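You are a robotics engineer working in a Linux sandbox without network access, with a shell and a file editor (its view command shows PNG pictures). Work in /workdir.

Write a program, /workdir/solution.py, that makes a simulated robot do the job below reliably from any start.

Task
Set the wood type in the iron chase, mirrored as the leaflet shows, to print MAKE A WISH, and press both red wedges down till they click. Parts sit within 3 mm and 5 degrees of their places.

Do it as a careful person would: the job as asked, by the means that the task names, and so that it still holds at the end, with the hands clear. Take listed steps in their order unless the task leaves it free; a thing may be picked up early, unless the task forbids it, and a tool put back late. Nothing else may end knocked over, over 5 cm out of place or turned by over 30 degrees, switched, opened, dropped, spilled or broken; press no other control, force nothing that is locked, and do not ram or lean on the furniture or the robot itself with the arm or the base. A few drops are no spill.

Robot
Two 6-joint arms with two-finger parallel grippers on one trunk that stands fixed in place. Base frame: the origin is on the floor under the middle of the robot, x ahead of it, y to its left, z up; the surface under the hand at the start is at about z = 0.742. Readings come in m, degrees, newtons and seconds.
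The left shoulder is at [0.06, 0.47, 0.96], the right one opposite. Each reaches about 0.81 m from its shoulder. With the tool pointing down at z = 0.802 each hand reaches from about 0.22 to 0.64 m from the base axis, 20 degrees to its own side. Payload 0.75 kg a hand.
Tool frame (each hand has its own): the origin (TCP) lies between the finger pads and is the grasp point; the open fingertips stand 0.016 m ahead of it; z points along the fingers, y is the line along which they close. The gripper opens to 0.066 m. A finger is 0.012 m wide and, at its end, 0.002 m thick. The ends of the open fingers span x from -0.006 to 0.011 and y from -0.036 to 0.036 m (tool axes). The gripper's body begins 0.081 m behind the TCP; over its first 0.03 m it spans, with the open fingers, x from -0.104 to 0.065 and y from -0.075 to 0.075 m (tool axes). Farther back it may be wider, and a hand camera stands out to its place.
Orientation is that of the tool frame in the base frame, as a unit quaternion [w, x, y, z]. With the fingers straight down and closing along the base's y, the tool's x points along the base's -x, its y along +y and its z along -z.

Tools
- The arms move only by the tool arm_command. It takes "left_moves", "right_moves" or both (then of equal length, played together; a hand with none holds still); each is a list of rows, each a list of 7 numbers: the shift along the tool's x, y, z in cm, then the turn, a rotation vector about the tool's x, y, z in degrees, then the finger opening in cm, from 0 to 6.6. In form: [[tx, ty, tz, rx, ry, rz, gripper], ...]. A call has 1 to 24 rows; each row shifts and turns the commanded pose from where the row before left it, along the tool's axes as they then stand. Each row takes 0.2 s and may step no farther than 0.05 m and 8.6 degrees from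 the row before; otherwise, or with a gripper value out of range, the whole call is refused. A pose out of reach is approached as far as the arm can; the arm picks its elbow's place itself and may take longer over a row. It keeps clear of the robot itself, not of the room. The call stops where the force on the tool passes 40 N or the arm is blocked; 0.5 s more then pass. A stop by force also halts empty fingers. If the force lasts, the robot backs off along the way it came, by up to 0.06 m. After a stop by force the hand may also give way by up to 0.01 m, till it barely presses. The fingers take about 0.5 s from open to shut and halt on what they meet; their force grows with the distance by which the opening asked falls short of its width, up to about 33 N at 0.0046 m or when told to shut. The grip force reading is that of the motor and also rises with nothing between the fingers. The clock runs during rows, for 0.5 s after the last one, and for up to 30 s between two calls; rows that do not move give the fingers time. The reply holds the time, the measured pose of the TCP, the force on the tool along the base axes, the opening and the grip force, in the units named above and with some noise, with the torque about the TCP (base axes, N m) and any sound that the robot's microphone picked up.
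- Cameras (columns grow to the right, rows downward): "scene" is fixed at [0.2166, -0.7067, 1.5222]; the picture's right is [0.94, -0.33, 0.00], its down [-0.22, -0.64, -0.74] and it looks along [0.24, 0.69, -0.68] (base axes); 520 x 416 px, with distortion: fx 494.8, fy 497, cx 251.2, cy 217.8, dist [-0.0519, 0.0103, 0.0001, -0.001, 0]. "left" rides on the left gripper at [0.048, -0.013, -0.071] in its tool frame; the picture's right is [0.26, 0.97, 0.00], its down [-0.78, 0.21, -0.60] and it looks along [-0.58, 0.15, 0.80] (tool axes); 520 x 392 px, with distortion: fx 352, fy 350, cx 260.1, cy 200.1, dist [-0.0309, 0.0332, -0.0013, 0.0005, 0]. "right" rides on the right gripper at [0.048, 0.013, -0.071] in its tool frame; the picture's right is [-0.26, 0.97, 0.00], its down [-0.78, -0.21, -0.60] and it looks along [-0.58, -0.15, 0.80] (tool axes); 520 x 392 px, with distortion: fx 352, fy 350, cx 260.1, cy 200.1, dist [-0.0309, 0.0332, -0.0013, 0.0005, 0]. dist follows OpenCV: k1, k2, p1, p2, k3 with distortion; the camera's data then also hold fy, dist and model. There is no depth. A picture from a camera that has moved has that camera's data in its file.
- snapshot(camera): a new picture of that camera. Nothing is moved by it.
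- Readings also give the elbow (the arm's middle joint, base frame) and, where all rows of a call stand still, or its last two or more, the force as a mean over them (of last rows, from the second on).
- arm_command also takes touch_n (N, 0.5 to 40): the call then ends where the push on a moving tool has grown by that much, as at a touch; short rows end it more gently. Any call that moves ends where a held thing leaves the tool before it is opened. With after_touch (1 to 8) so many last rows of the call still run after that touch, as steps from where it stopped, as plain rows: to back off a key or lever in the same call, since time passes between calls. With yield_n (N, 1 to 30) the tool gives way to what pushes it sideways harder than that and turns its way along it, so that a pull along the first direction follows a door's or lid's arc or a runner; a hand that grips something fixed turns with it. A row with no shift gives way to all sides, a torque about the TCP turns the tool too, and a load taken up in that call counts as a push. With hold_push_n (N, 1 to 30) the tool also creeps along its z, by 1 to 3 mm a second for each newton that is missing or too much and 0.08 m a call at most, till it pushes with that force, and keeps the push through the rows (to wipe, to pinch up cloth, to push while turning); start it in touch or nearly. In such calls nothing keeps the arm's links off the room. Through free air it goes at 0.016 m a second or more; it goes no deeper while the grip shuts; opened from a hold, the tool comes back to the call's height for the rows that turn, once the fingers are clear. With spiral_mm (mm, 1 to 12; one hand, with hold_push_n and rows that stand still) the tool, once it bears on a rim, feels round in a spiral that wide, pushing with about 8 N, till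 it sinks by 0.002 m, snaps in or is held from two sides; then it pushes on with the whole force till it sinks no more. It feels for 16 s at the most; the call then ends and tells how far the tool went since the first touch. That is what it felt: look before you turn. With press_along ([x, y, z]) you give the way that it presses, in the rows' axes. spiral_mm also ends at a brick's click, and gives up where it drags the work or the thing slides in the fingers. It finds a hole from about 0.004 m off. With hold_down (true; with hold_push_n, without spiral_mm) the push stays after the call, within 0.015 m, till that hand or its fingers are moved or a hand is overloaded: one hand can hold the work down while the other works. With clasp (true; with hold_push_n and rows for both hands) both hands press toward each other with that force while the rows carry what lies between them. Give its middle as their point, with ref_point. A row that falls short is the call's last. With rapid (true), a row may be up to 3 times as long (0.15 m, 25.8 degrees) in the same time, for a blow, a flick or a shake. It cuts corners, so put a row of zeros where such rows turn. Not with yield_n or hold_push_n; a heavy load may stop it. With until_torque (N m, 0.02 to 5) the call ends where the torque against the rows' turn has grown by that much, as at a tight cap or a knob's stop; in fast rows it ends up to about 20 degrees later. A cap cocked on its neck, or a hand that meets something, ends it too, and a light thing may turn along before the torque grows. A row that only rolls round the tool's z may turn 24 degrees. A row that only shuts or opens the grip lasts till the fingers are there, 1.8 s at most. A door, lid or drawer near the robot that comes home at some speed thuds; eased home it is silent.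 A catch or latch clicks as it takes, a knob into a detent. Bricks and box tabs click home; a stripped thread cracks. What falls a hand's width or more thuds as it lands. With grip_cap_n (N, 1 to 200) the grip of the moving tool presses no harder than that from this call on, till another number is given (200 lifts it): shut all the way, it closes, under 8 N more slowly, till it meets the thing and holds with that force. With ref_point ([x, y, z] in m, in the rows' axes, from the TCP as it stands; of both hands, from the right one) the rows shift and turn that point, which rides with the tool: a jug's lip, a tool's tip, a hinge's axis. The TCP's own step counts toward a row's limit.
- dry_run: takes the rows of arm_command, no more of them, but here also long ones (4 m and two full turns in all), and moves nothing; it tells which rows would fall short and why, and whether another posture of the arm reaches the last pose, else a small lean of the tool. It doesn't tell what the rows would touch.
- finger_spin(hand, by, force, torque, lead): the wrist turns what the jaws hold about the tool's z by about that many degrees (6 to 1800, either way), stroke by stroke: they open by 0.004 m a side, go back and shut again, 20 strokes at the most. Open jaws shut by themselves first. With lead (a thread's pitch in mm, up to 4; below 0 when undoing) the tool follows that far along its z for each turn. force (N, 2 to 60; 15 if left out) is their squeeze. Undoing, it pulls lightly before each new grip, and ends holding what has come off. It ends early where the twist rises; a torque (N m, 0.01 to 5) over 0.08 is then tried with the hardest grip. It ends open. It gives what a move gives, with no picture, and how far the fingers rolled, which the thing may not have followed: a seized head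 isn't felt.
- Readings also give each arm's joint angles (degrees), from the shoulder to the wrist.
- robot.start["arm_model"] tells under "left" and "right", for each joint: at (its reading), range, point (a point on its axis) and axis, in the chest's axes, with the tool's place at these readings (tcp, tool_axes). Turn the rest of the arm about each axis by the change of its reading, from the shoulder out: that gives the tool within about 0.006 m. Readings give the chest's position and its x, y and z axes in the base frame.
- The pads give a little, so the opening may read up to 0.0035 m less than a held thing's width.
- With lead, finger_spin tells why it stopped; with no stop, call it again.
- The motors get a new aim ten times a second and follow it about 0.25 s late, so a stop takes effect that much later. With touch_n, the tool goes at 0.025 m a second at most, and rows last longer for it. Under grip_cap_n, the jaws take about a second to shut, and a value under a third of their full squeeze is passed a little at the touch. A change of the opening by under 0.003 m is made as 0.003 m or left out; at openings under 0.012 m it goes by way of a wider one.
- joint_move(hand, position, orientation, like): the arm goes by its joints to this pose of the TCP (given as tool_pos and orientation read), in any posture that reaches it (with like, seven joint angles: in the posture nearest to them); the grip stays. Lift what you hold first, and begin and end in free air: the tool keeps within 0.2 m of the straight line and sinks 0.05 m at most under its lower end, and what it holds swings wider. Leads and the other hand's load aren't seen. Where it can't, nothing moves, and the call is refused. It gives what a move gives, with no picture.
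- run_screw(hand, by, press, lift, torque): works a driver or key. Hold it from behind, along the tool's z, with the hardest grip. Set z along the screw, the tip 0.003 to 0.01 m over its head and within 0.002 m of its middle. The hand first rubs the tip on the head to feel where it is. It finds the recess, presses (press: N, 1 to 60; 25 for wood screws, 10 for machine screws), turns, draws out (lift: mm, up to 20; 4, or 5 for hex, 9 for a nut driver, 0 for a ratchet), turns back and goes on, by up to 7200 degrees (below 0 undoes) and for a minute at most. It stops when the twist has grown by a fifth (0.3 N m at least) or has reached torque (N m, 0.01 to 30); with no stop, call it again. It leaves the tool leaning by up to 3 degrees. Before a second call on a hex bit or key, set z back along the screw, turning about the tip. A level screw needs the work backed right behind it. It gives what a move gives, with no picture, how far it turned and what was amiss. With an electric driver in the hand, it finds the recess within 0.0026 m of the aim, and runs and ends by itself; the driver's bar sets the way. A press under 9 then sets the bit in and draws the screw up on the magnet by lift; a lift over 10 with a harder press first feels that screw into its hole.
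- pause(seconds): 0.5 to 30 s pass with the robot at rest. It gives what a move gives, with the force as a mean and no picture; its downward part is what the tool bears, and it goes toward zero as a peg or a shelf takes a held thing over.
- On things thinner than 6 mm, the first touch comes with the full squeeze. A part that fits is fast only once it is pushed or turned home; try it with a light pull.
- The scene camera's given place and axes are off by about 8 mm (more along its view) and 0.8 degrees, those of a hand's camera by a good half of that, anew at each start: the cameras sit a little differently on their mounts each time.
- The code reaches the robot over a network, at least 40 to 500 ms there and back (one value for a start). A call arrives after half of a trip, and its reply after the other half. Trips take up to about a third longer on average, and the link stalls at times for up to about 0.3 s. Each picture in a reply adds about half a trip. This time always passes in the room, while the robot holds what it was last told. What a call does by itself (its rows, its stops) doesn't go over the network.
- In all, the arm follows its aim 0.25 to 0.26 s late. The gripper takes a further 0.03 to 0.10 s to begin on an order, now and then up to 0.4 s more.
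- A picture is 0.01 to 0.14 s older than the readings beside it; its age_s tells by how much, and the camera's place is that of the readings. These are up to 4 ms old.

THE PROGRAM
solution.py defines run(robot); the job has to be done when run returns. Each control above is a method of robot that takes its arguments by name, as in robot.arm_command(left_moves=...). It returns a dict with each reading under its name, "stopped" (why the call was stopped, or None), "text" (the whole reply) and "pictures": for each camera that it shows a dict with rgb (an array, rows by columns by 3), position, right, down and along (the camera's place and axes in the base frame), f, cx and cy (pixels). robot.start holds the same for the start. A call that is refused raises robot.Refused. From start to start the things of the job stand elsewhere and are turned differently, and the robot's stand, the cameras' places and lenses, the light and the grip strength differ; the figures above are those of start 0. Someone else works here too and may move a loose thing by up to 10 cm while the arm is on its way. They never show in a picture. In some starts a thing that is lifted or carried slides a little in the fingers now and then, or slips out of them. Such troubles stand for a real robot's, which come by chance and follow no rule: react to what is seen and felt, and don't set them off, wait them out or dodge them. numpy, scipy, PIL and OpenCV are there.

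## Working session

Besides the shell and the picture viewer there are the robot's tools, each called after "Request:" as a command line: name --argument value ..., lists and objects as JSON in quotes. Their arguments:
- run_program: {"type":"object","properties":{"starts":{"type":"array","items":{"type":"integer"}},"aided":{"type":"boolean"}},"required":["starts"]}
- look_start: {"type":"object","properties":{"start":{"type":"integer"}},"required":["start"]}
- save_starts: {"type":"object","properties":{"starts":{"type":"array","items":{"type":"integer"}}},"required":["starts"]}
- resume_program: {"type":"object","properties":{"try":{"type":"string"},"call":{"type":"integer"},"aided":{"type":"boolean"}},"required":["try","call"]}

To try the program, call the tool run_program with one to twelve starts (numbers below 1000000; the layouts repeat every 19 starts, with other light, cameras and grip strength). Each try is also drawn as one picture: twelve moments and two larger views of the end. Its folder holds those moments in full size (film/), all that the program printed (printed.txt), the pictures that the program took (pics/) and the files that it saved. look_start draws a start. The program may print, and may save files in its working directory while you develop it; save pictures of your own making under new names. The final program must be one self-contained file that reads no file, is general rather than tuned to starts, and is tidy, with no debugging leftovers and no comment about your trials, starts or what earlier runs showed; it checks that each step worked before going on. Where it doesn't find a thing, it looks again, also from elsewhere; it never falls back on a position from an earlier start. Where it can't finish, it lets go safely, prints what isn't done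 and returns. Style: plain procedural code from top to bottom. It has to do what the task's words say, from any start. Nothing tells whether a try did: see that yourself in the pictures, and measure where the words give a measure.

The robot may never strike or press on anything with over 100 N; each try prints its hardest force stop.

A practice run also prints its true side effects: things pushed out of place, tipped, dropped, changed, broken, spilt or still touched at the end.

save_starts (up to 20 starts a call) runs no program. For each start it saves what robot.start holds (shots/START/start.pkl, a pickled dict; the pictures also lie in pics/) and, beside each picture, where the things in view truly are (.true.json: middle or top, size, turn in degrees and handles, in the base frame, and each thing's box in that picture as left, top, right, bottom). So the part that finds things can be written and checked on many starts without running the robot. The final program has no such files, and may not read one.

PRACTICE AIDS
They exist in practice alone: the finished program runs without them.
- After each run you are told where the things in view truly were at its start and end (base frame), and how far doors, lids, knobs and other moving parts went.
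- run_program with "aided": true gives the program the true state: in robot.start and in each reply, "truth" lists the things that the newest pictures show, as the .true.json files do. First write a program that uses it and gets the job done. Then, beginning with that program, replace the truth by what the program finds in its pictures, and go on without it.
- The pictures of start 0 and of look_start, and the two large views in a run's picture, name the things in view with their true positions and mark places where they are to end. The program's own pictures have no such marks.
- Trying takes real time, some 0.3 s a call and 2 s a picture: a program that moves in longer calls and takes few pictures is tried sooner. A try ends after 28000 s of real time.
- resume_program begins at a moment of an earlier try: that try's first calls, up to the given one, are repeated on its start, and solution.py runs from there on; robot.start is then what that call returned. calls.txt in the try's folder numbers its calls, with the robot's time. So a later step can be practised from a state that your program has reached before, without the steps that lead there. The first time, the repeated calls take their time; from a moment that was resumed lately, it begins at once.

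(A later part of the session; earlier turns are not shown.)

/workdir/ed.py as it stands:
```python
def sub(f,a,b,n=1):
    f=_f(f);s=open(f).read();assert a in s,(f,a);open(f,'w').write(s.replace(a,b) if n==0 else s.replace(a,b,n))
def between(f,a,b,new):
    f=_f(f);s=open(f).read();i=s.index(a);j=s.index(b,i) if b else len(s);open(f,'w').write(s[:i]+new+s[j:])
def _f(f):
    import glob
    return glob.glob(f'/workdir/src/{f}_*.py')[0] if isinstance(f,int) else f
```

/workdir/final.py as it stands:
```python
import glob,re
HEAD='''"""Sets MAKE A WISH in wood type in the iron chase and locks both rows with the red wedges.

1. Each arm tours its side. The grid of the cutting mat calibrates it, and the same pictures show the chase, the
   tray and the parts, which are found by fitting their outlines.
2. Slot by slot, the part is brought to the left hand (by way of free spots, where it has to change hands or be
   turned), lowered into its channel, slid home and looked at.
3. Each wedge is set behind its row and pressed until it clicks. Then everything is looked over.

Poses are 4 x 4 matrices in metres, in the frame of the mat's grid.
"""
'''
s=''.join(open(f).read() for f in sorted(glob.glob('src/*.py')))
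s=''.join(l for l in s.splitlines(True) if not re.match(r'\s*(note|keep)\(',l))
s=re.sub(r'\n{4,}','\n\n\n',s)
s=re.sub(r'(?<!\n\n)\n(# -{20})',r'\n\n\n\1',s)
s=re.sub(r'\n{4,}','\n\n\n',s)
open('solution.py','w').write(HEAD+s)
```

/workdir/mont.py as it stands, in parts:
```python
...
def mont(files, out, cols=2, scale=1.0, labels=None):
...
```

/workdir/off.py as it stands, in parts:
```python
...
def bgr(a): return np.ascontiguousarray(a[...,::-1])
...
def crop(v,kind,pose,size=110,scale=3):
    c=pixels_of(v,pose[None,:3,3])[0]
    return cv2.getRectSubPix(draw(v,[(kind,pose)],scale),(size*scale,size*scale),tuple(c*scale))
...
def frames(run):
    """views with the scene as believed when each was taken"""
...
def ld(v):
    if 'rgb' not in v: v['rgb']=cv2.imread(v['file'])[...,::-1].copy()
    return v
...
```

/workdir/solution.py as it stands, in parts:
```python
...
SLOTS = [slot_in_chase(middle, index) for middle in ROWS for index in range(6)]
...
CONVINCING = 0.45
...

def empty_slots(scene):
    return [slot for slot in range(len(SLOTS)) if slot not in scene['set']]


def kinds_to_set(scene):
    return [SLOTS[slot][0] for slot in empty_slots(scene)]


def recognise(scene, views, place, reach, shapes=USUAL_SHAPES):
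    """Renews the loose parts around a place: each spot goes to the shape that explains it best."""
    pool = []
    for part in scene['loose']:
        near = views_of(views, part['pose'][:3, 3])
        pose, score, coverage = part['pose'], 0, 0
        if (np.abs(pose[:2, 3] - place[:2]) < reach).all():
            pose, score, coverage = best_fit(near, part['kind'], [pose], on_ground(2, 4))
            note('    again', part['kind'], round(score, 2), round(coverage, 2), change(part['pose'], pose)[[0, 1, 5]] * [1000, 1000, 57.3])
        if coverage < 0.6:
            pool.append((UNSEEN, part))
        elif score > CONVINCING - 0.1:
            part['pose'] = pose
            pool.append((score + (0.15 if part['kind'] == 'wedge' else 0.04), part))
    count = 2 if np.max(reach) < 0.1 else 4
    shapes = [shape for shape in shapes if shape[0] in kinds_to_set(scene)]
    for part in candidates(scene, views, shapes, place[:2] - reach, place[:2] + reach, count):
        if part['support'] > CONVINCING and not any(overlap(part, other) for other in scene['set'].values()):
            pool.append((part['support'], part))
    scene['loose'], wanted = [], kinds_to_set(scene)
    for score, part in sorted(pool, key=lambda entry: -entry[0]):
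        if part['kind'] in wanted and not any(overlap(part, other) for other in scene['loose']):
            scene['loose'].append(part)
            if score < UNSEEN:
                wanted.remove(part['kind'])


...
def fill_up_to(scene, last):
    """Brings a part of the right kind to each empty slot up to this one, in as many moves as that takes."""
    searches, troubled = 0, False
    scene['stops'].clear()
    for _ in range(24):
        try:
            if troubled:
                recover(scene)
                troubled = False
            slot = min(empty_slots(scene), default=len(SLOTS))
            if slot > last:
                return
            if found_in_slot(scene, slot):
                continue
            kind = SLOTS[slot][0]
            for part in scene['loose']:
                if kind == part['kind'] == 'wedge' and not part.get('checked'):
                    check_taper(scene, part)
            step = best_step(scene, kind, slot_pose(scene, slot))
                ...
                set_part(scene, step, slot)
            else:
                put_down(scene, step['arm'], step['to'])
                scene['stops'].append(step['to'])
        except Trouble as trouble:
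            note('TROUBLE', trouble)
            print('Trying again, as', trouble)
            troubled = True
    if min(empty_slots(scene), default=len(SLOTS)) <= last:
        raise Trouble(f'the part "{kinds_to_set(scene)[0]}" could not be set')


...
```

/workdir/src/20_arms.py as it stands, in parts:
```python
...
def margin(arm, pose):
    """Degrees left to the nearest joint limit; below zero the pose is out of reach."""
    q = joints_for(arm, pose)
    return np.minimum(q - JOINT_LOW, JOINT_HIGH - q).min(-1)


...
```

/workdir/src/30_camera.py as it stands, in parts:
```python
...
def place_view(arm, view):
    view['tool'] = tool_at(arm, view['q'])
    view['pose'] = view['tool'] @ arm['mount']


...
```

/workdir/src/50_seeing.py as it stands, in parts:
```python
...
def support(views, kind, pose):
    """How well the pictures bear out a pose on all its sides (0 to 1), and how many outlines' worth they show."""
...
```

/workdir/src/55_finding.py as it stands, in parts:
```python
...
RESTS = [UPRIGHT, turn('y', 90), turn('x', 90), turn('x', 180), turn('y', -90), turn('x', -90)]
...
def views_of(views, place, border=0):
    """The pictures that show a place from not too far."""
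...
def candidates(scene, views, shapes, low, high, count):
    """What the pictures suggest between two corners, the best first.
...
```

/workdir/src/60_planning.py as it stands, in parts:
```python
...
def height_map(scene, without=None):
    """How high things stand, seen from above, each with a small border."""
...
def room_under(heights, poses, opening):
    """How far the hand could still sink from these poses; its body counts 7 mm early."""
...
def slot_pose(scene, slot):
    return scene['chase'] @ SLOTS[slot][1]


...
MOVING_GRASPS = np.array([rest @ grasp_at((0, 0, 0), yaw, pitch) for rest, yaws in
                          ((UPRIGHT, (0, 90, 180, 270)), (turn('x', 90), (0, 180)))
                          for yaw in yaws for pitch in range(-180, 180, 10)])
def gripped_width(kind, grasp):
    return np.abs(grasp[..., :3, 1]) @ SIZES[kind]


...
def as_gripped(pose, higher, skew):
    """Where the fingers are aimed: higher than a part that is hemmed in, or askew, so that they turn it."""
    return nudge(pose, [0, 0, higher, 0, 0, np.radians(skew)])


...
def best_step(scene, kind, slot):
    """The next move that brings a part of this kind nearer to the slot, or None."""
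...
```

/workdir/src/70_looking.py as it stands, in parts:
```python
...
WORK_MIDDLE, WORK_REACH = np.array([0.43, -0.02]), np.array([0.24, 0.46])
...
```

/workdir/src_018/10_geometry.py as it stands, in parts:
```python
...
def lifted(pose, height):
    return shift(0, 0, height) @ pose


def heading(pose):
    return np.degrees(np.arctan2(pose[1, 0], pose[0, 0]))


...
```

```bash
cd /workdir && for r in runs/020_*; do echo "== $r"; awk '/INJECTED/{f=1} f' $r/log.txt | grep -v "settle\|    again\|   chase\|pressed\| load \| width\|at grasp" | awk '!/in slot (M|A|K|E|spacer|star|W|I|S|H) /' | cut -c1-150 | head -48; done
```

```text
== runs/020_start105
[420] TROUBLE INJECTED astray None
[420] INSPECTION SKIPPED
[428] taper [0.67, 0.58]
[434] taper [0.58, 0.43]
[434] STEP wedge right  6.2 (0.0, 0) [ 439.9 -158.6  760.1] -> [390.6 -10.4 767. ]
[447]   put [ 0.5  2.  -1.1] 12.729848850193349
[457] taper [0.64, 0.29]
[457] STEP wedge left final 1.0 (0.0, 0) [390.3  -8.1 766.9] -> [0. 0. 0.]
[472]   down [-0.7  0.1  0.5] spare 1.0 3.8 aside 0.0
[475]   in slot wedge 0.8 [-0.2  0.5  2.6 -0.1 -0.1  0.4]
[480]    >> arm_command None ['heard: snap']
[481]   eased 0.1 [-0.2  0.2 -2.7]
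[482] STEP wedge right  7.5 (0.0, 0) [ 389.4 -162.1  760.1] -> [389.7  -9.6 767. ]
[498]   put [ 0.6 -0.5  0.4] 11.783739464508724
[506] taper [0.45, 0.28]
[506] STEP wedge left final 0.9 (0.0, 0) [390.7 -10.1 767.3] -> [0. 0. 0.]
[520] TROUBLE the left hand does not get to its place
[525]   put [-1.5 -0.1 -0.7] 19.244952194292786
[534]   in slot ! 0.74 [-7.1  0.7  0.3 -0.   1.1  0.2]
[544] doubted [11]
[544] missing []
[544] STEP ! left final 0.3 (0.003, 0) [431.8 236.5 757. ] -> [0. 0. 0.]
[555]   down [-0.5  1.1  0.3] spare 2.5 3.6 aside 0.0
[556]   slid [-0.4 -3.7  0.2]
[559]   in slot ! 0.81 [-1.3 -0.2  0.8  0.1  0.9 -0.6]
[565] taper [0.64, 0.37]
[565] STEP wedge left final 0.5 (0.0, 0) [348.5 170.9 757.2] -> [0. 0. 0.]
[576]   down [ 0.1 -0.2  0.6] spare 1.0 4.1 aside 0.0
[579]   in slot wedge 0.76 [-1.3 -0.1  2.2  0.1 -0.2 -0.5]
[587]    >> arm_command None ['heard: snap']
[588]   eased -1.8 [-1.2  0.5 -2.2]
[597]   in slot ! 0.73 [-0.3 -0.1  0.3  0.1  1.  -0.4]
[597]   in slot wedge 0.82 [-1.  -0.1  0.1  0.2  0.8  0.5]
[597]   in slot wedge 0.83 [-1.3 -0.1 -0.3  0.   1.4 -0.3]
[598] real 873 cpu 54
== runs/020_start116
[420] TROUBLE INJECTED astray [-0. -0.  0.]
[428]   in slot ! 0.79 [-7.4 -0.2  0.3  0.2  2.   1. ]
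[436]   in slot ! 0.8 [-7.  -0.1  0.6  0.2  1.9  1. ]
[446] doubted [11]
[446] missing []
[446] STEP ! left final 0.3 (0.003, 0) [431.7 335.4 756.8] -> [0. 0. 0.]
[458]   down [ 2.4 -1.   8.2] spare 2.5 18.7 aside 0.0
[462]   down [ 0.9 -1.   1.7] spare 2.5 3.1 aside -2.0
[463]   slid [ 0.9 -4.1  2.3]
[466]   in slot ! 0.83 [-1.4 -0.3  0.6  0.   0.4  0.2]
[473] taper [0.59, 0.49]
[479] taper [0.64, 0.49]
[479] STEP wedge left  9.0 (0.0, 0) [313.7 -11.7 750.2] -> [390.   89.3 760. ]
[494]   put [ 1.5  0.4 -1.5] 9.207946988607274
[502] taper [0.67, 0.56]
[502] STEP wedge left  5.6 (0.0, 0) [390.7  89.4 759.8] -> [390.   89.3 767. ]
[515]   put [0.8 0.7 0.5] 5.518542820055267
[523] taper [0.67, 0.37]
[523] STEP wedge left final 0.8 (0.0, 0) [391.2  91.  767.1] -> [0. 0. 0.]
[538]   down [3.  0.  9.6] spare 1.0 17.3 aside 0.0
[545]   down [0.6 0.8 0.3] spare 1.0 2.8 aside -2.0
[548]   in slot wedge 0.8 [-0.8  0.1  1.7 -0.   0.2 -0.2]
[556]    >> arm_command None ['heard: snap']
[557]   eased -0.7 [ 0.1  0.3 -3.9]
[558] STEP wedge right  9.3 (0.0, 0) [ 400.1 -218.1  749.8] -> [389.7 -90.1 760. ]
[570]   put [-0.3 -0.3 -0.8] 9.080001139887827
[577] taper [0.68, 0.55]
[577] STEP wedge left  6.0 (0.0, 0) [387.9 -91.  759.8] -> [389.7  89.9 767. ]
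[593]   put [ 1.1 -0.1  0.2] 11.443095186216222
[602] taper [0.66, 0.35]
[602] STEP wedge left final 0.8 (0.0, 0) [389.5  90.2 767. ] -> [0. 0. 0.]
[620]   down [ 1.3 -0.7  8.1] spare 1.0 20.6 aside 0.0
[627]   down [1.1 0.  0.1] spare 1.0 3.7 aside -1.3
[630]   in slot wedge 0.77 [-1.5 -0.3  2.2  0.2  0.5 -0.8]
[640]    >> arm_command None ['heard: snap']
[641]   eased -0.7 [ 1.5 -0.1 -1.3]
[650]   in slot ! 0.69 [ 0.  -0.3  0.5  0.2  1.2 -0. ]
[650]   in slot wedge 0.82 [-1.  -0.2  0.   0.2  0.9 -0.3]
[650]   in slot wedge 0.83 [-1.4 -0.  -0.6 -0.   1.5 -0.4]
[651] real 910 cpu 63
== runs/020_start118
[350] TROUBLE INJECTED astray [-0. -0.  0.]
[350] INSPECTION SKIPPED
[356] taper [0.67, 0.44]
[356] STEP wedge right  9.4 (0.0, 0) [454.9  10.9 760.1] -> [439.5  19.8 760. ]
[369]   put [-1.2 -0.1 -1.8] 9.134579606598582
[377] taper [0.6, 0.46]
[377] STEP wedge left  5.9 (0.0, 0) [438.3  20.1 760.1] -> [439.5 139.8 767. ]
[390]   put [ 0.2 -1.1 -0.8] 11.415998396983262
[398] taper [0.54, 0.33]
[398] STEP wedge left final 0.9 (0.0, 0) [440.7 137.5 766.5] -> [0. 0. 0.]
[410]   down [-0.4  0.6  0.1] spare 1.0 3.7 aside 0.0
[413]   in slot wedge 0.71 [-0.6  0.2  3.7 -0.1  0.3 -0.1]
[419]    >> arm_command None ['heard: snap']
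[420]   eased -0.7 [ 0.5 -0.1 -1.8]
[473] tray [0.61]
[473] missing []
[481] taper [0.65, 0.58]
[481] STEP wedge right  9.6 (0.0, 0) [ 519.1 -161.4  750.1] -> [440.2 -99.9 760. ]
[493]   put [ 0.4 -0.5 -0.3] 6.605059818297954
[501] taper [0.71, 0.55]
[501] STEP wedge right  6.2 (0.0, 0) [ 440.7 -100.6  759.7] -> [340.2 140.1 757. ]
[513]   put [ 0.1 -0.4  0.3] 2.041062835808522
[522] taper [0.63, 0.34]
[522] STEP wedge left final 0.8 (0.0, 0) [340.8 138.2 756.4] -> [0. 0. 0.]
[537] TROUBLE the left hand does not get to its place
[542]   put [-0.8  0.5 -1.2] 21.20623296956814
[551]   in slot ! 0.77 [-7.7  0.3 -0.8  0.1  2.1 -0.3]
[561] doubted [11]
[561] missing []
[561] STEP ! left final 0.3 (0.003, 0) [481.3 385.5 756.7] -> [0. 0. 0.]
[574]   down [ 2.4 -1.2  7.8] spare 2.5 18.0 aside 0.0
[578]   down [ 0.8 -0.1  0.5] spare 2.5 4.4 aside -2.0
[579]   slid [ 1.2 -4.8  1. ]
[582]   in slot ! 0.82 [-0.1 -0.2  1.2  0.1  0.1  0.1]
[588] taper [0.7, 0.36]
[588] STEP wedge left final 0.5 (0.0, 0) [398.8 320.5 756.6] -> [0. 0. 0.]
[602]   down [-0.3  0.2 -0.3] spare 1.0 3.9 aside 0.0
[605]   in slot wedge 0.79 [-1.4  0.1  2.1 -0.   1.6 -0.2]
[612]    >> arm_command None ['heard: snap']
[613]   eased 0.3 [ 1.3 -0.1 -2.3]
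[621]   in slot ! 0.7 [-0.1 -0.3 -0.1  0.2  0.6 -0.2]
[621]   in slot wedge 0.81 [-1.4  0.1 -0.4  0.2  1.3  0.1]
[621]   in slot wedge 0.81 [-1.8  0.1 -0.8  0.   1.6 -0.3]
[622] real 859 cpu 53
== runs/020_start3
[427] TROUBLE INJECTED astray [-0. -0.  0.]
[435]   in slot ! 0.74 [-6.7 -0.5  0.8  0.1  2.6 -0.1]
[443]   in slot ! 0.77 [-7.  -0.4  0.3  0.2  2.6 -0.2]
[453] doubted [11]
[453] missing []
[453] STEP ! left final 0.3 (0.003, 0) [432.4 185.3 756.4] -> [0. 0. 0.]
[465]   down [-0.1 -0.5  1.1] spare 2.5 4.0 aside 0.0
[466]   slid [-0.  -5.3  0.9]
[469]   in slot ! 0.82 [-0.5  0.4  0.6 -0.1  1.2 -0.5]
[476] taper [0.59, 0.45]
[483] taper [0.62, 0.49]
[483] STEP wedge right  6.5 (0.0, 0) [ 391.2 -308.1  760.3] -> [311.1  20.1 757. ]
[498]   put [-1.6 -0.7  3.8] -2.2588458205873234
[507] taper [0.56, 0.33]
[507] STEP wedge left final 0.8 (0.0, 0) [311.   20.5 757.6] -> [0. 0. 0.]
[518]   down [-0.3 -0.2  0.9] spare 1.0 4.1 aside 0.0
[521]   in slot wedge 0.74 [ 0.6  0.7  3.  -0.3  0.1 -0.1]
[527]    >> arm_command None ['heard: snap']
[528]   eased 0.5 [-0.1 -0.  -1.5]
[529] STEP wedge right  9.3 (0.0, 0) [ 308.5 -279.4  749.8] -> [ 390.5 -119.7  760. ]
[542]   put [ 0.7  0.5 -1. ] 8.243590225503471
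[550] taper [0.62, 0.51]
[550] STEP wedge right  5.8 (0.0, 0) [ 391.8 -118.9  760. ] -> [350.5  60.3 757. ]
[564]   put [1.3 1.4 1.6] 3.617844003018906
[573] taper [0.62, 0.34]
[573] STEP wedge left final 0.6 (0.0, 0) [352.6  62.4 757.9] -> [0. 0. 0.]
[585]   down [-0.4 -0.6  1.3] spare 1.0 5.1 aside 0.0
[588]   in slot wedge 0.74 [ 0.4  0.4  3.3 -0.2  0.   0.4]
[594]    >> arm_command None ['heard: snap']
[595]   eased -1.9 [-0.6  0.1 -1.2]
[603]   in slot ! 0.74 [-0.5  0.2  0.4  0.2  1.  -0.2]
[603]   in slot wedge 0.78 [-0.8 -0.1  0.2  0.2  1.4 -0.1]
[603]   in slot wedge 0.81 [-1.5  0.  -0.4  0.   1.8  0.1]
[604] real 889 cpu 55
```

```bash
cd /workdir && cat > t35.py <<'EOF'
from t13 import *
A=frames('020_start118')
for lo,hi in((412,430),(474,482)):
    F=[v for v in A if lo<v['n']<=hi];sc=F[0]['scene'] if lo<450 else F[-1]['scene']
    for p in sc['loose']:
        print(lo,p['kind'],(p['pose'][:3,3]*1000).round(1),p['pose'][:3,:3].round(2).tolist(),p.get('checked'))
    print('tray',sc['tray'][:3,3],heading(sc['tray']), [len(a['avoid']) for a in sc['arms'].values()])
    s=best_step(sc,'wedge',slot_pose(sc,13))
    print(s and (s['cost'],s['slack'],s['opening']))
    part=[p for p in sc['loose'] if p['kind']=='wedge'][0];H=height_map(sc,without=part)
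    for side,arm in sc['arms'].items():
        for skew in (0,-20,20,-35,35):
            st=as_gripped(part['pose'],0,skew);poses=st@MOVING_GRASPS
            lean=np.degrees(np.arccos(np.clip(-poses[:,2,2],-1,1)));ok=(lean<53)&(np.abs(poses[:,2,1])<0.6)
            m=np.minimum(margin(arm,poses),margin(arm,lifted(poses,0.04))+3);w=gripped_width('wedge',MOVING_GRASPS)
            room=np.array([room_under(H,p[None],ww+0.008+abs(skew)*0.00035)[0] for p,ww in zip(poses,w)])
            k=np.flatnonzero(ok&(m>0))
            print(side,skew,len(k),[(int(w[i]*1000),int(lean[i]),round(float(m[i])),round(float(room[i]*1000),1)) for i in k[np.argsort(-room[k])][:5]])
F=[ld(v) for v in A if 473<v['n']<=490];mont([bgr(v['rgb']) for v in F],'v/a.png',3,labels=[v['n'] for v in F])
EOF
python3 t35.py
```

```text
tray [0.49 0.02 0.75] 89.99782661898526 [0, 0]
NoneTraceback (most recent call last):
  File "/workdir/t35.py", line 10, in <module>
    part=[p for p in sc['loose'] if p['kind']=='wedge'][0];H=height_map(sc,without=part)
         ~~~~~~~~~~~~~~~~~~~~~~~~~~~~~~~~~~~~~~~~~~~~~~^^^
IndexError: list index out of range
```

View /workdir/v/a.png

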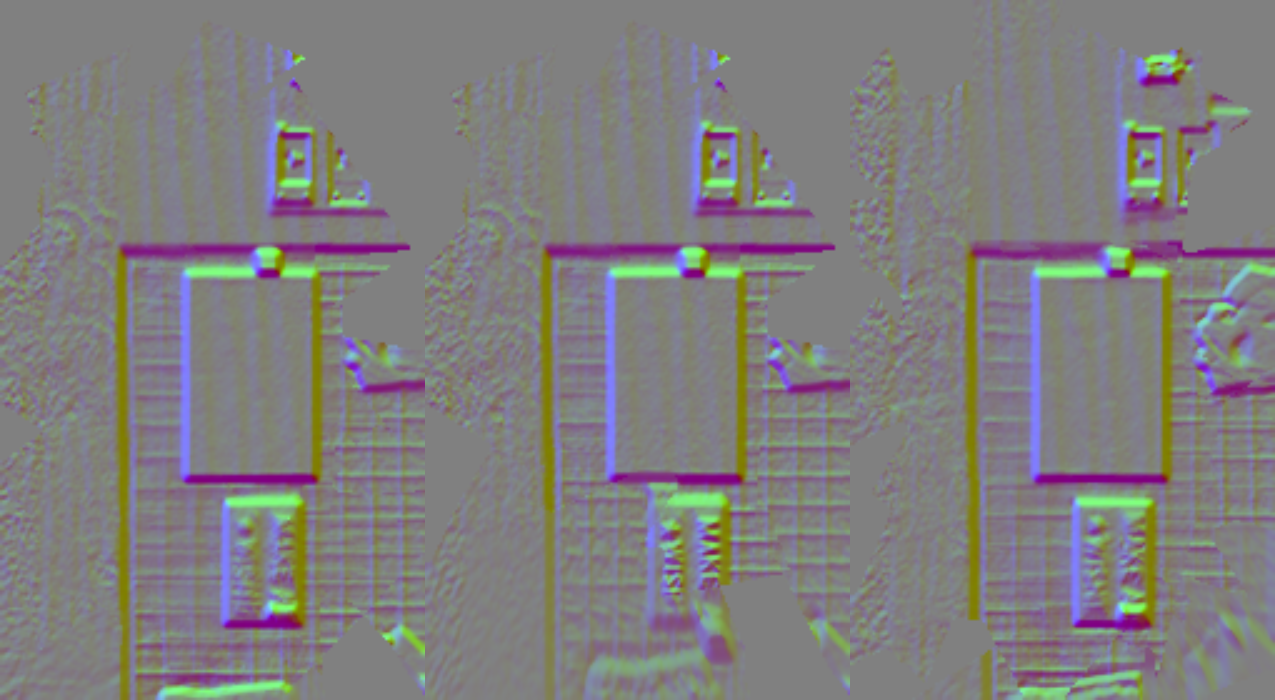

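```bash
cd /workdir && sed -n 1,6p runs/020_start118/log.txt | cut -c1-330; grep -n "again wedge" runs/020_start118/log.txt | head; for r in runs/016_* runs/020_* runs/019_*; do echo -n "$r "; grep -m1 "\[('" $r/log.txt | python3 -c "
import sys,re
l=sys.stdin.read();x=re.findall(r\"\('(\S+)', ([\d.]+)\)\",l);print(len(x),'min',min(x,key=lambda a:float(a[1])),[b for a,b in x if a=='wedge'])"; done
cat > t36.py <<'EOF'
from t13 import *
A=frames('020_start118');sc=[v for v in A if 'tray' in v['scene']][0]['scene']
F=[ld(v) for v in A if 'tray' not in v['scene']][-24:]
for v in F: place_view(sc['arms'][v['side']],v)
w=[p for p in [v for v in A if v['n']>482][0]['scene']['loose'] if p['kind']=='wedge'][0]
print(w['pose'][:3,3]);V=views_of(F,w['pose'][:3,3]);print(len(V),support(V,'wedge',w['pose']),[round(support([v],'wedge',w['pose'])[0],2) for v in V])
for c in candidates(sc,F,[('wedge',RESTS[1],0)],WORK_MIDDLE-WORK_REACH,WORK_MIDDLE+WORK_REACH,4): print(round(c['support'],2),(c['pose'][:3,3]*1000).round(),c['pose'][:2,1].round(2))
mont([crop(v,'wedge',w['pose'],110,3) for v in V],'v/a.png',4)
EOF
python3 t36.py
```

```text
[54] tray [0.58]
[54] squares [0.47, 0.3, 0.23, 0.19, 0.08, 0.06, 0.22, 0.07, 0.07]
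[54] chase [0.54, 0.42]
[54] [('star', 0.75), ('K', 0.74), ('spacer', 0.72), ('W', 0.7), ('wedge', 0.67), ('I', 0.66), ('S', 0.65), ('wedge', 0.65), ('H', 0.64), ('!', 0.63), ('A', 0.63), ('E', 0.63), ('A', 0.63), ('M', 0.59)]
[54] STEP M right  5.0 (0.0, 0) [537.1   6.1 762.7] -> [339.9 120.9 752.5]
[57]     again ! 0.78 1.0 [-0.2 -0.1 -0.1]
80:[148]     again wedge 0.34 0.82 [ 0.3 -0.   0.9]
234:[360]     again wedge 0.79 1.0 [ 0.1 -0.1  0.1]
243:[381]     again wedge 0.58 1.38 [0. 0. 0.]
253:[401]     again wedge 0.64 1.53 [-0.5  1.  -3. ]
275:[484]     again wedge 0.72 1.0 [0. 0. 0.]
284:[505]     again wedge 0.59 1.51 [ 0.1  0.4 -0.2]
293:[526]     again wedge 0.74 1.53 [0. 0. 0.]
309:[561]     again wedge 0.52 3.24 [ 0.9  0.7 -1.2]
331:[591]     again wedge 0.43 1.53 [ 0.4  0.3 -0.2]
runs/016_start100 14 min ('M', '0.57') ['0.66', '0.61']
runs/016_start101 14 min ('M', '0.54') ['0.66', '0.65']
runs/016_start102 14 min ('M', '0.6') ['0.69', '0.65']
runs/016_start103 14 min ('M', '0.62') ['0.72', '0.69']
runs/016_start104 14 min ('M', '0.59') ['0.68', '0.67']
runs/016_start105 14 min ('M', '0.58') ['0.64', '0.61']
runs/016_start106 14 min ('wedge', '0.54') ['0.72', '0.54']
runs/016_start107 14 min ('M', '0.62') ['0.7', '0.69']
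runs/016_start108 14 min ('wedge', '0.59') ['0.65', '0.59']
runs/016_start109 14 min ('M', '0.58') ['0.7', '0.69']
runs/016_start110 14 min ('M', '0.58') ['0.75', '0.73']
runs/016_start111 14 min ('I', '0.59') ['0.66', '0.65']
runs/020_start105 14 min ('M', '0.57') ['0.68', '0.66']
runs/020_start116 14 min ('M', '0.65') ['0.68', '0.66']
runs/020_start118 14 min ('M', '0.59') ['0.67', '0.65']
runs/020_start3 14 min ('K', '0.57') ['0.76', '0.74']
runs/019_start116 14 min ('M', '0.65') ['0.68', '0.68']
runs/019_start118 14 min ('M', '0.61') ['0.68', '0.64']
[ 0.52 -0.16  0.75]
6 (np.float64(0.648410845729697), np.float64(4.118421052631579)) [np.float64(0.37), np.float64(0.0), np.float64(0.08), np.float64(0.67), np.float64(0.0), np.float64(0.78)]
0.67 [455.  11. 760.] [-0.06  1.  ]
0.65 [ 519. -161.  749.] [ 1.   -0.02]
0.53 [ 519. -162.  750.] [-1.  0.]
0.51 [455.  11. 761.] [ 0.05 -1.  ]
0.38 [ 520. -161.  749.] [0.01 1.  ]
0.31 [454.  11. 760.] [ 1.   -0.01]
0.31 [ 520. -161.  749.] [-0.07 -1.  ]
0.27 [ 571. -273.  750.] [-1.   -0.02]
0.27 [454.  11. 760.] [-1.   -0.04]
0.24 [ 568. -272.  750.] [ 0.03 -1.  ]
0.24 [ 570. -273.  750.] [1.   0.05]
0.22 [ 572. -272.  750.] [-0.02  1.  ]
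0.16 [ 572. -359.  750.] [-1.   -0.02]
0.16 [ 574. -357.  750.] [ 0. -1.]
0.14 [ 573. -357.  750.] [-0.01  1.  ]
0.14 [ 571. -358.  750.] [1.   0.01]
```

View /workdir/v/a.png

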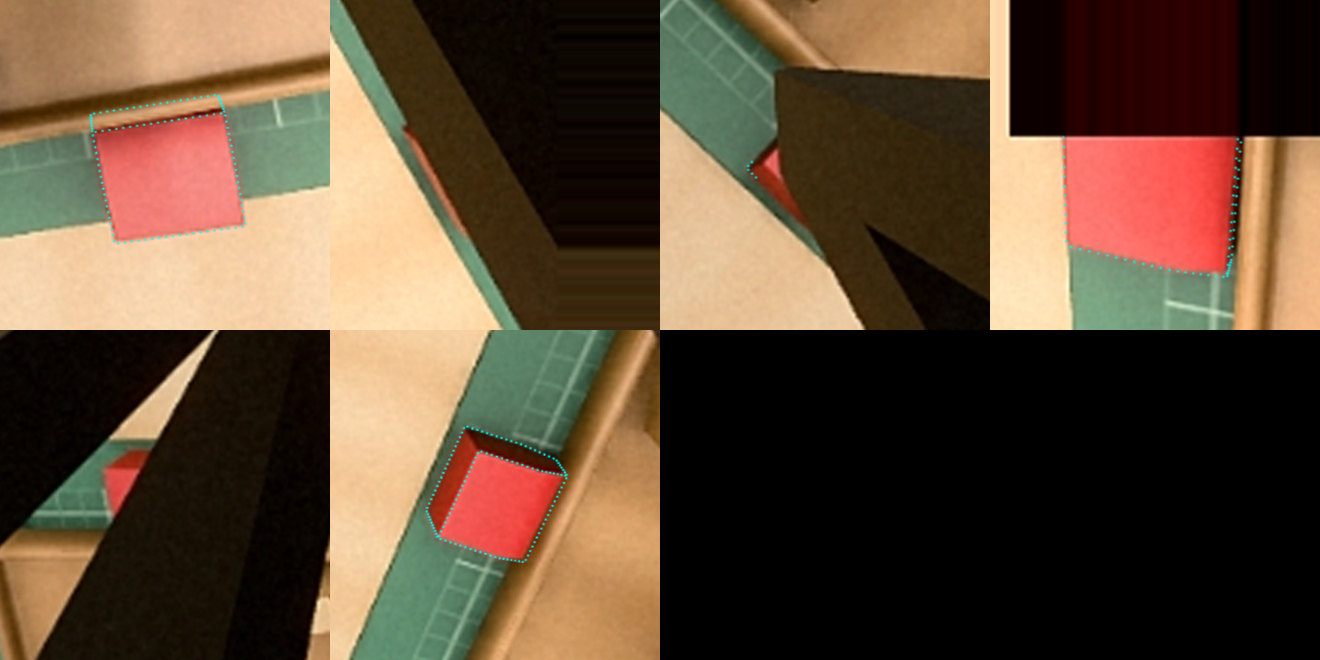

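```bash
cd /workdir && for r in runs/01[3-79]_* runs/020_*; do awk -v r=$r '/ again /{ if ($4<=0.40 && $5>=0.6) print r, $0 }' $r/log.txt; done | cut -c1-120
```

```text
runs/013_start2 [91]     again A 0.09 1.0 [-0.6 -0.9  0.6]
runs/013_start2 [366]     again I 0.18 1.0 [-4.3  0.6  0.1]
runs/013_start2 [366]     again I 0.18 1.0 [-3.   0.7  0.1]
runs/013_start2 [422]     again I 0.0 1.0 [0. 0. 0.]
runs/013_start2 [422]     again I 0.0 1.0 [0. 0. 0.]
runs/013_start2 [422]     again I 0.0 1.0 [0. 0. 0.]
runs/013_start35 [280]     again I 0.0 1.0 [0. 0. 0.]
runs/013_start36 [271]     again I 0.07 1.0 [-0.1 -0.1 -0.8]
runs/014_start2 [129]     again spacer 0.03 0.69 [-0.7  1.8  3.1]
runs/014_start3 [228]     again K 0.02 0.62 [-0.6  1.3 -0.4]
runs/014_start30 [275]     again K 0.3 1.0 [ 3.3 -1.   0.1]
runs/014_start30 [280]     again K 0.13 1.0 [ 0.2 -1.3 -0.4]
runs/014_start30 [301]     again K 0.14 2.48 [0. 0. 0.]
runs/014_start30 [322]     again K 0.14 2.48 [0.  0.3 0.5]
runs/014_start30 [343]     again K 0.15 2.48 [0.2 0.2 0.4]
runs/014_start30 [364]     again K 0.16 2.48 [ 0.1 -0.   0.2]
runs/014_start30 [385]     again K 0.16 2.48 [0.  0.1 0.4]
runs/014_start30 [406]     again K 0.16 2.48 [0.  0.  0.4]
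runs/014_start30 [427]     again K 0.14 2.48 [ 0.3 -0.2  0.5]
runs/014_start30 [448]     again K 0.14 2.48 [0.2 0.1 0.2]
runs/014_start30 [469]     again K 0.14 2.48 [ 0.1 -0.   0.5]
runs/014_start30 [490]     again K 0.15 2.48 [ 0.2 -0.1  0.3]
runs/014_start30 [511]     again K 0.16 2.48 [ 0.1 -0.   0.3]
runs/014_start30 [532]     again K 0.15 2.48 [0.1 0.3 0.6]
runs/014_start30 [553]     again K 0.13 2.48 [ 0.5 -0.3  0.4]
runs/014_start30 [574]     again K 0.16 2.48 [ 0.3 -0.2  0.4]
runs/014_start30 [595]     again K 0.14 2.48 [ 0.2 -0.1  0.6]
runs/014_start30 [616]     again K 0.15 2.48 [ 0.4 -0.1  0.3]
runs/014_start30 [637]     again K 0.15 2.48 [0. 0. 0.]
runs/014_start4 [187]     again E 0.32 1.0 [0. 0. 0.]
runs/014_start4 [192]     again E 0.16 1.0 [ 0.8 -5.6 -7.6]
runs/014_start4 [195]     again E 0.02 2.71 [ 0.9 -0.4 -5.7]
runs/014_start4 [233]     again E 0.25 2.46 [ 0.  -0.4  1.1]
runs/014_start4 [298]     again E 0.31 2.71 [0. 0. 0.]
runs/015_start12 [73]     again M 0.09 1.0 [0.2 0.6 1.6]
runs/015_start13 [563]     again wedge 0.38 7.14 [0. 0. 0.]
runs/015_start30 [247]     again K 0.31 1.0 [-0.3 -0.2  0.7]
runs/015_start30 [257]     again spacer 0.36 4.0 [0.1 0.1 0. ]
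runs/015_start30 [616]     again wedge 0.4 1.51 [ 0.4 -0.   0.1]
runs/016_start101 [136]     again E 0.05 1.0 [ 0.2 -0.  -0.4]
runs/016_start104 [248]     again W 0.03 1.0 [ 0.1  0.  -0.4]
runs/016_start106 [57]     again M 0.07 1.0 [ 2.2 -0.3  3.3]
runs/016_start107 [141]     again E 0.06 1.0 [-4.2 -0.5 -0.4]
runs/016_start111 [91]     again A 0.05 1.0 [ 0.5  0.9 -0.8]
runs/017_start109 [433]     again W 0.0 1.0 [0.5 0.2 0. ]
runs/017_start110 [703]     again wedge 0.36 1.38 [-0.6  0.2  0.3]
runs/017_start110 [722]     again wedge 0.39 1.53 [ 0.  -0.2  0.4]
runs/017_start110 [786]     again wedge 0.39 1.53 [ 0.  -0.2  0.2]
runs/019_start118 [148]     again wedge 0.32 0.82 [ 0.2 -0.1  0.8]
runs/020_start105 [57]     again M 0.13 1.0 [-3.2 -2.4 -3.9]
runs/020_start105 [568]     again wedge 0.4 1.74 [0.3 0.1 0.7]
runs/020_start116 [57]     again A 0.09 0.67 [ 1.6 -1.7 -0.4]
runs/020_start118 [148]     again wedge 0.34 0.82 [ 0.3 -0.   0.9]
```

```bash
cd /workdir && cat > e10.py <<'EOF'
from ed import *
sub(55,"""        elif score > CONVINCING - 0.1:
            part['pose'] = pose
            pool.append((score + (0.15 if part['kind'] == 'wedge' else 0.04), part))
""","""        elif score > (0.25 if part['kind'] == 'wedge' else 0.35):
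            part['pose'] = pose
            pool.append((score + (0.15 if part['kind'] == 'wedge' else 0.04), part))
""")
sub(80,"            slot = min(empty_slots(scene), default=len(SLOTS))\n","            slot = next_slot(scene)\n")
sub(80,"    if min(empty_slots(scene), default=len(SLOTS)) <= last:\n","    if next_slot(scene) <= last:\n")
sub(55,"""def empty_slots(scene):
    return [slot for slot in range(len(SLOTS)) if slot not in scene['set']]


def kinds_to_set(scene):
    return [SLOTS[slot][0] for slot in empty_slots(scene)]
""","""def next_slot(scene):
    return min(set(range(len(SLOTS) + 1)) - set(scene['set']))


def kinds_to_set(scene):
    return [kind for slot, (kind, _) in enumerate(SLOTS) if slot not in scene['set']]
""")
EOF
python3 e10.py && python3 final.py && python3 lint.py | grep -v "key once"; awk 'length>120' solution.py; python3 -m py_compile solution.py && wc -l solution.py && cp solution.py final_021.py; grep -n "note(\|keep(" solution.py
```

```text
unused top run
move unused None
1717 solution.py
```

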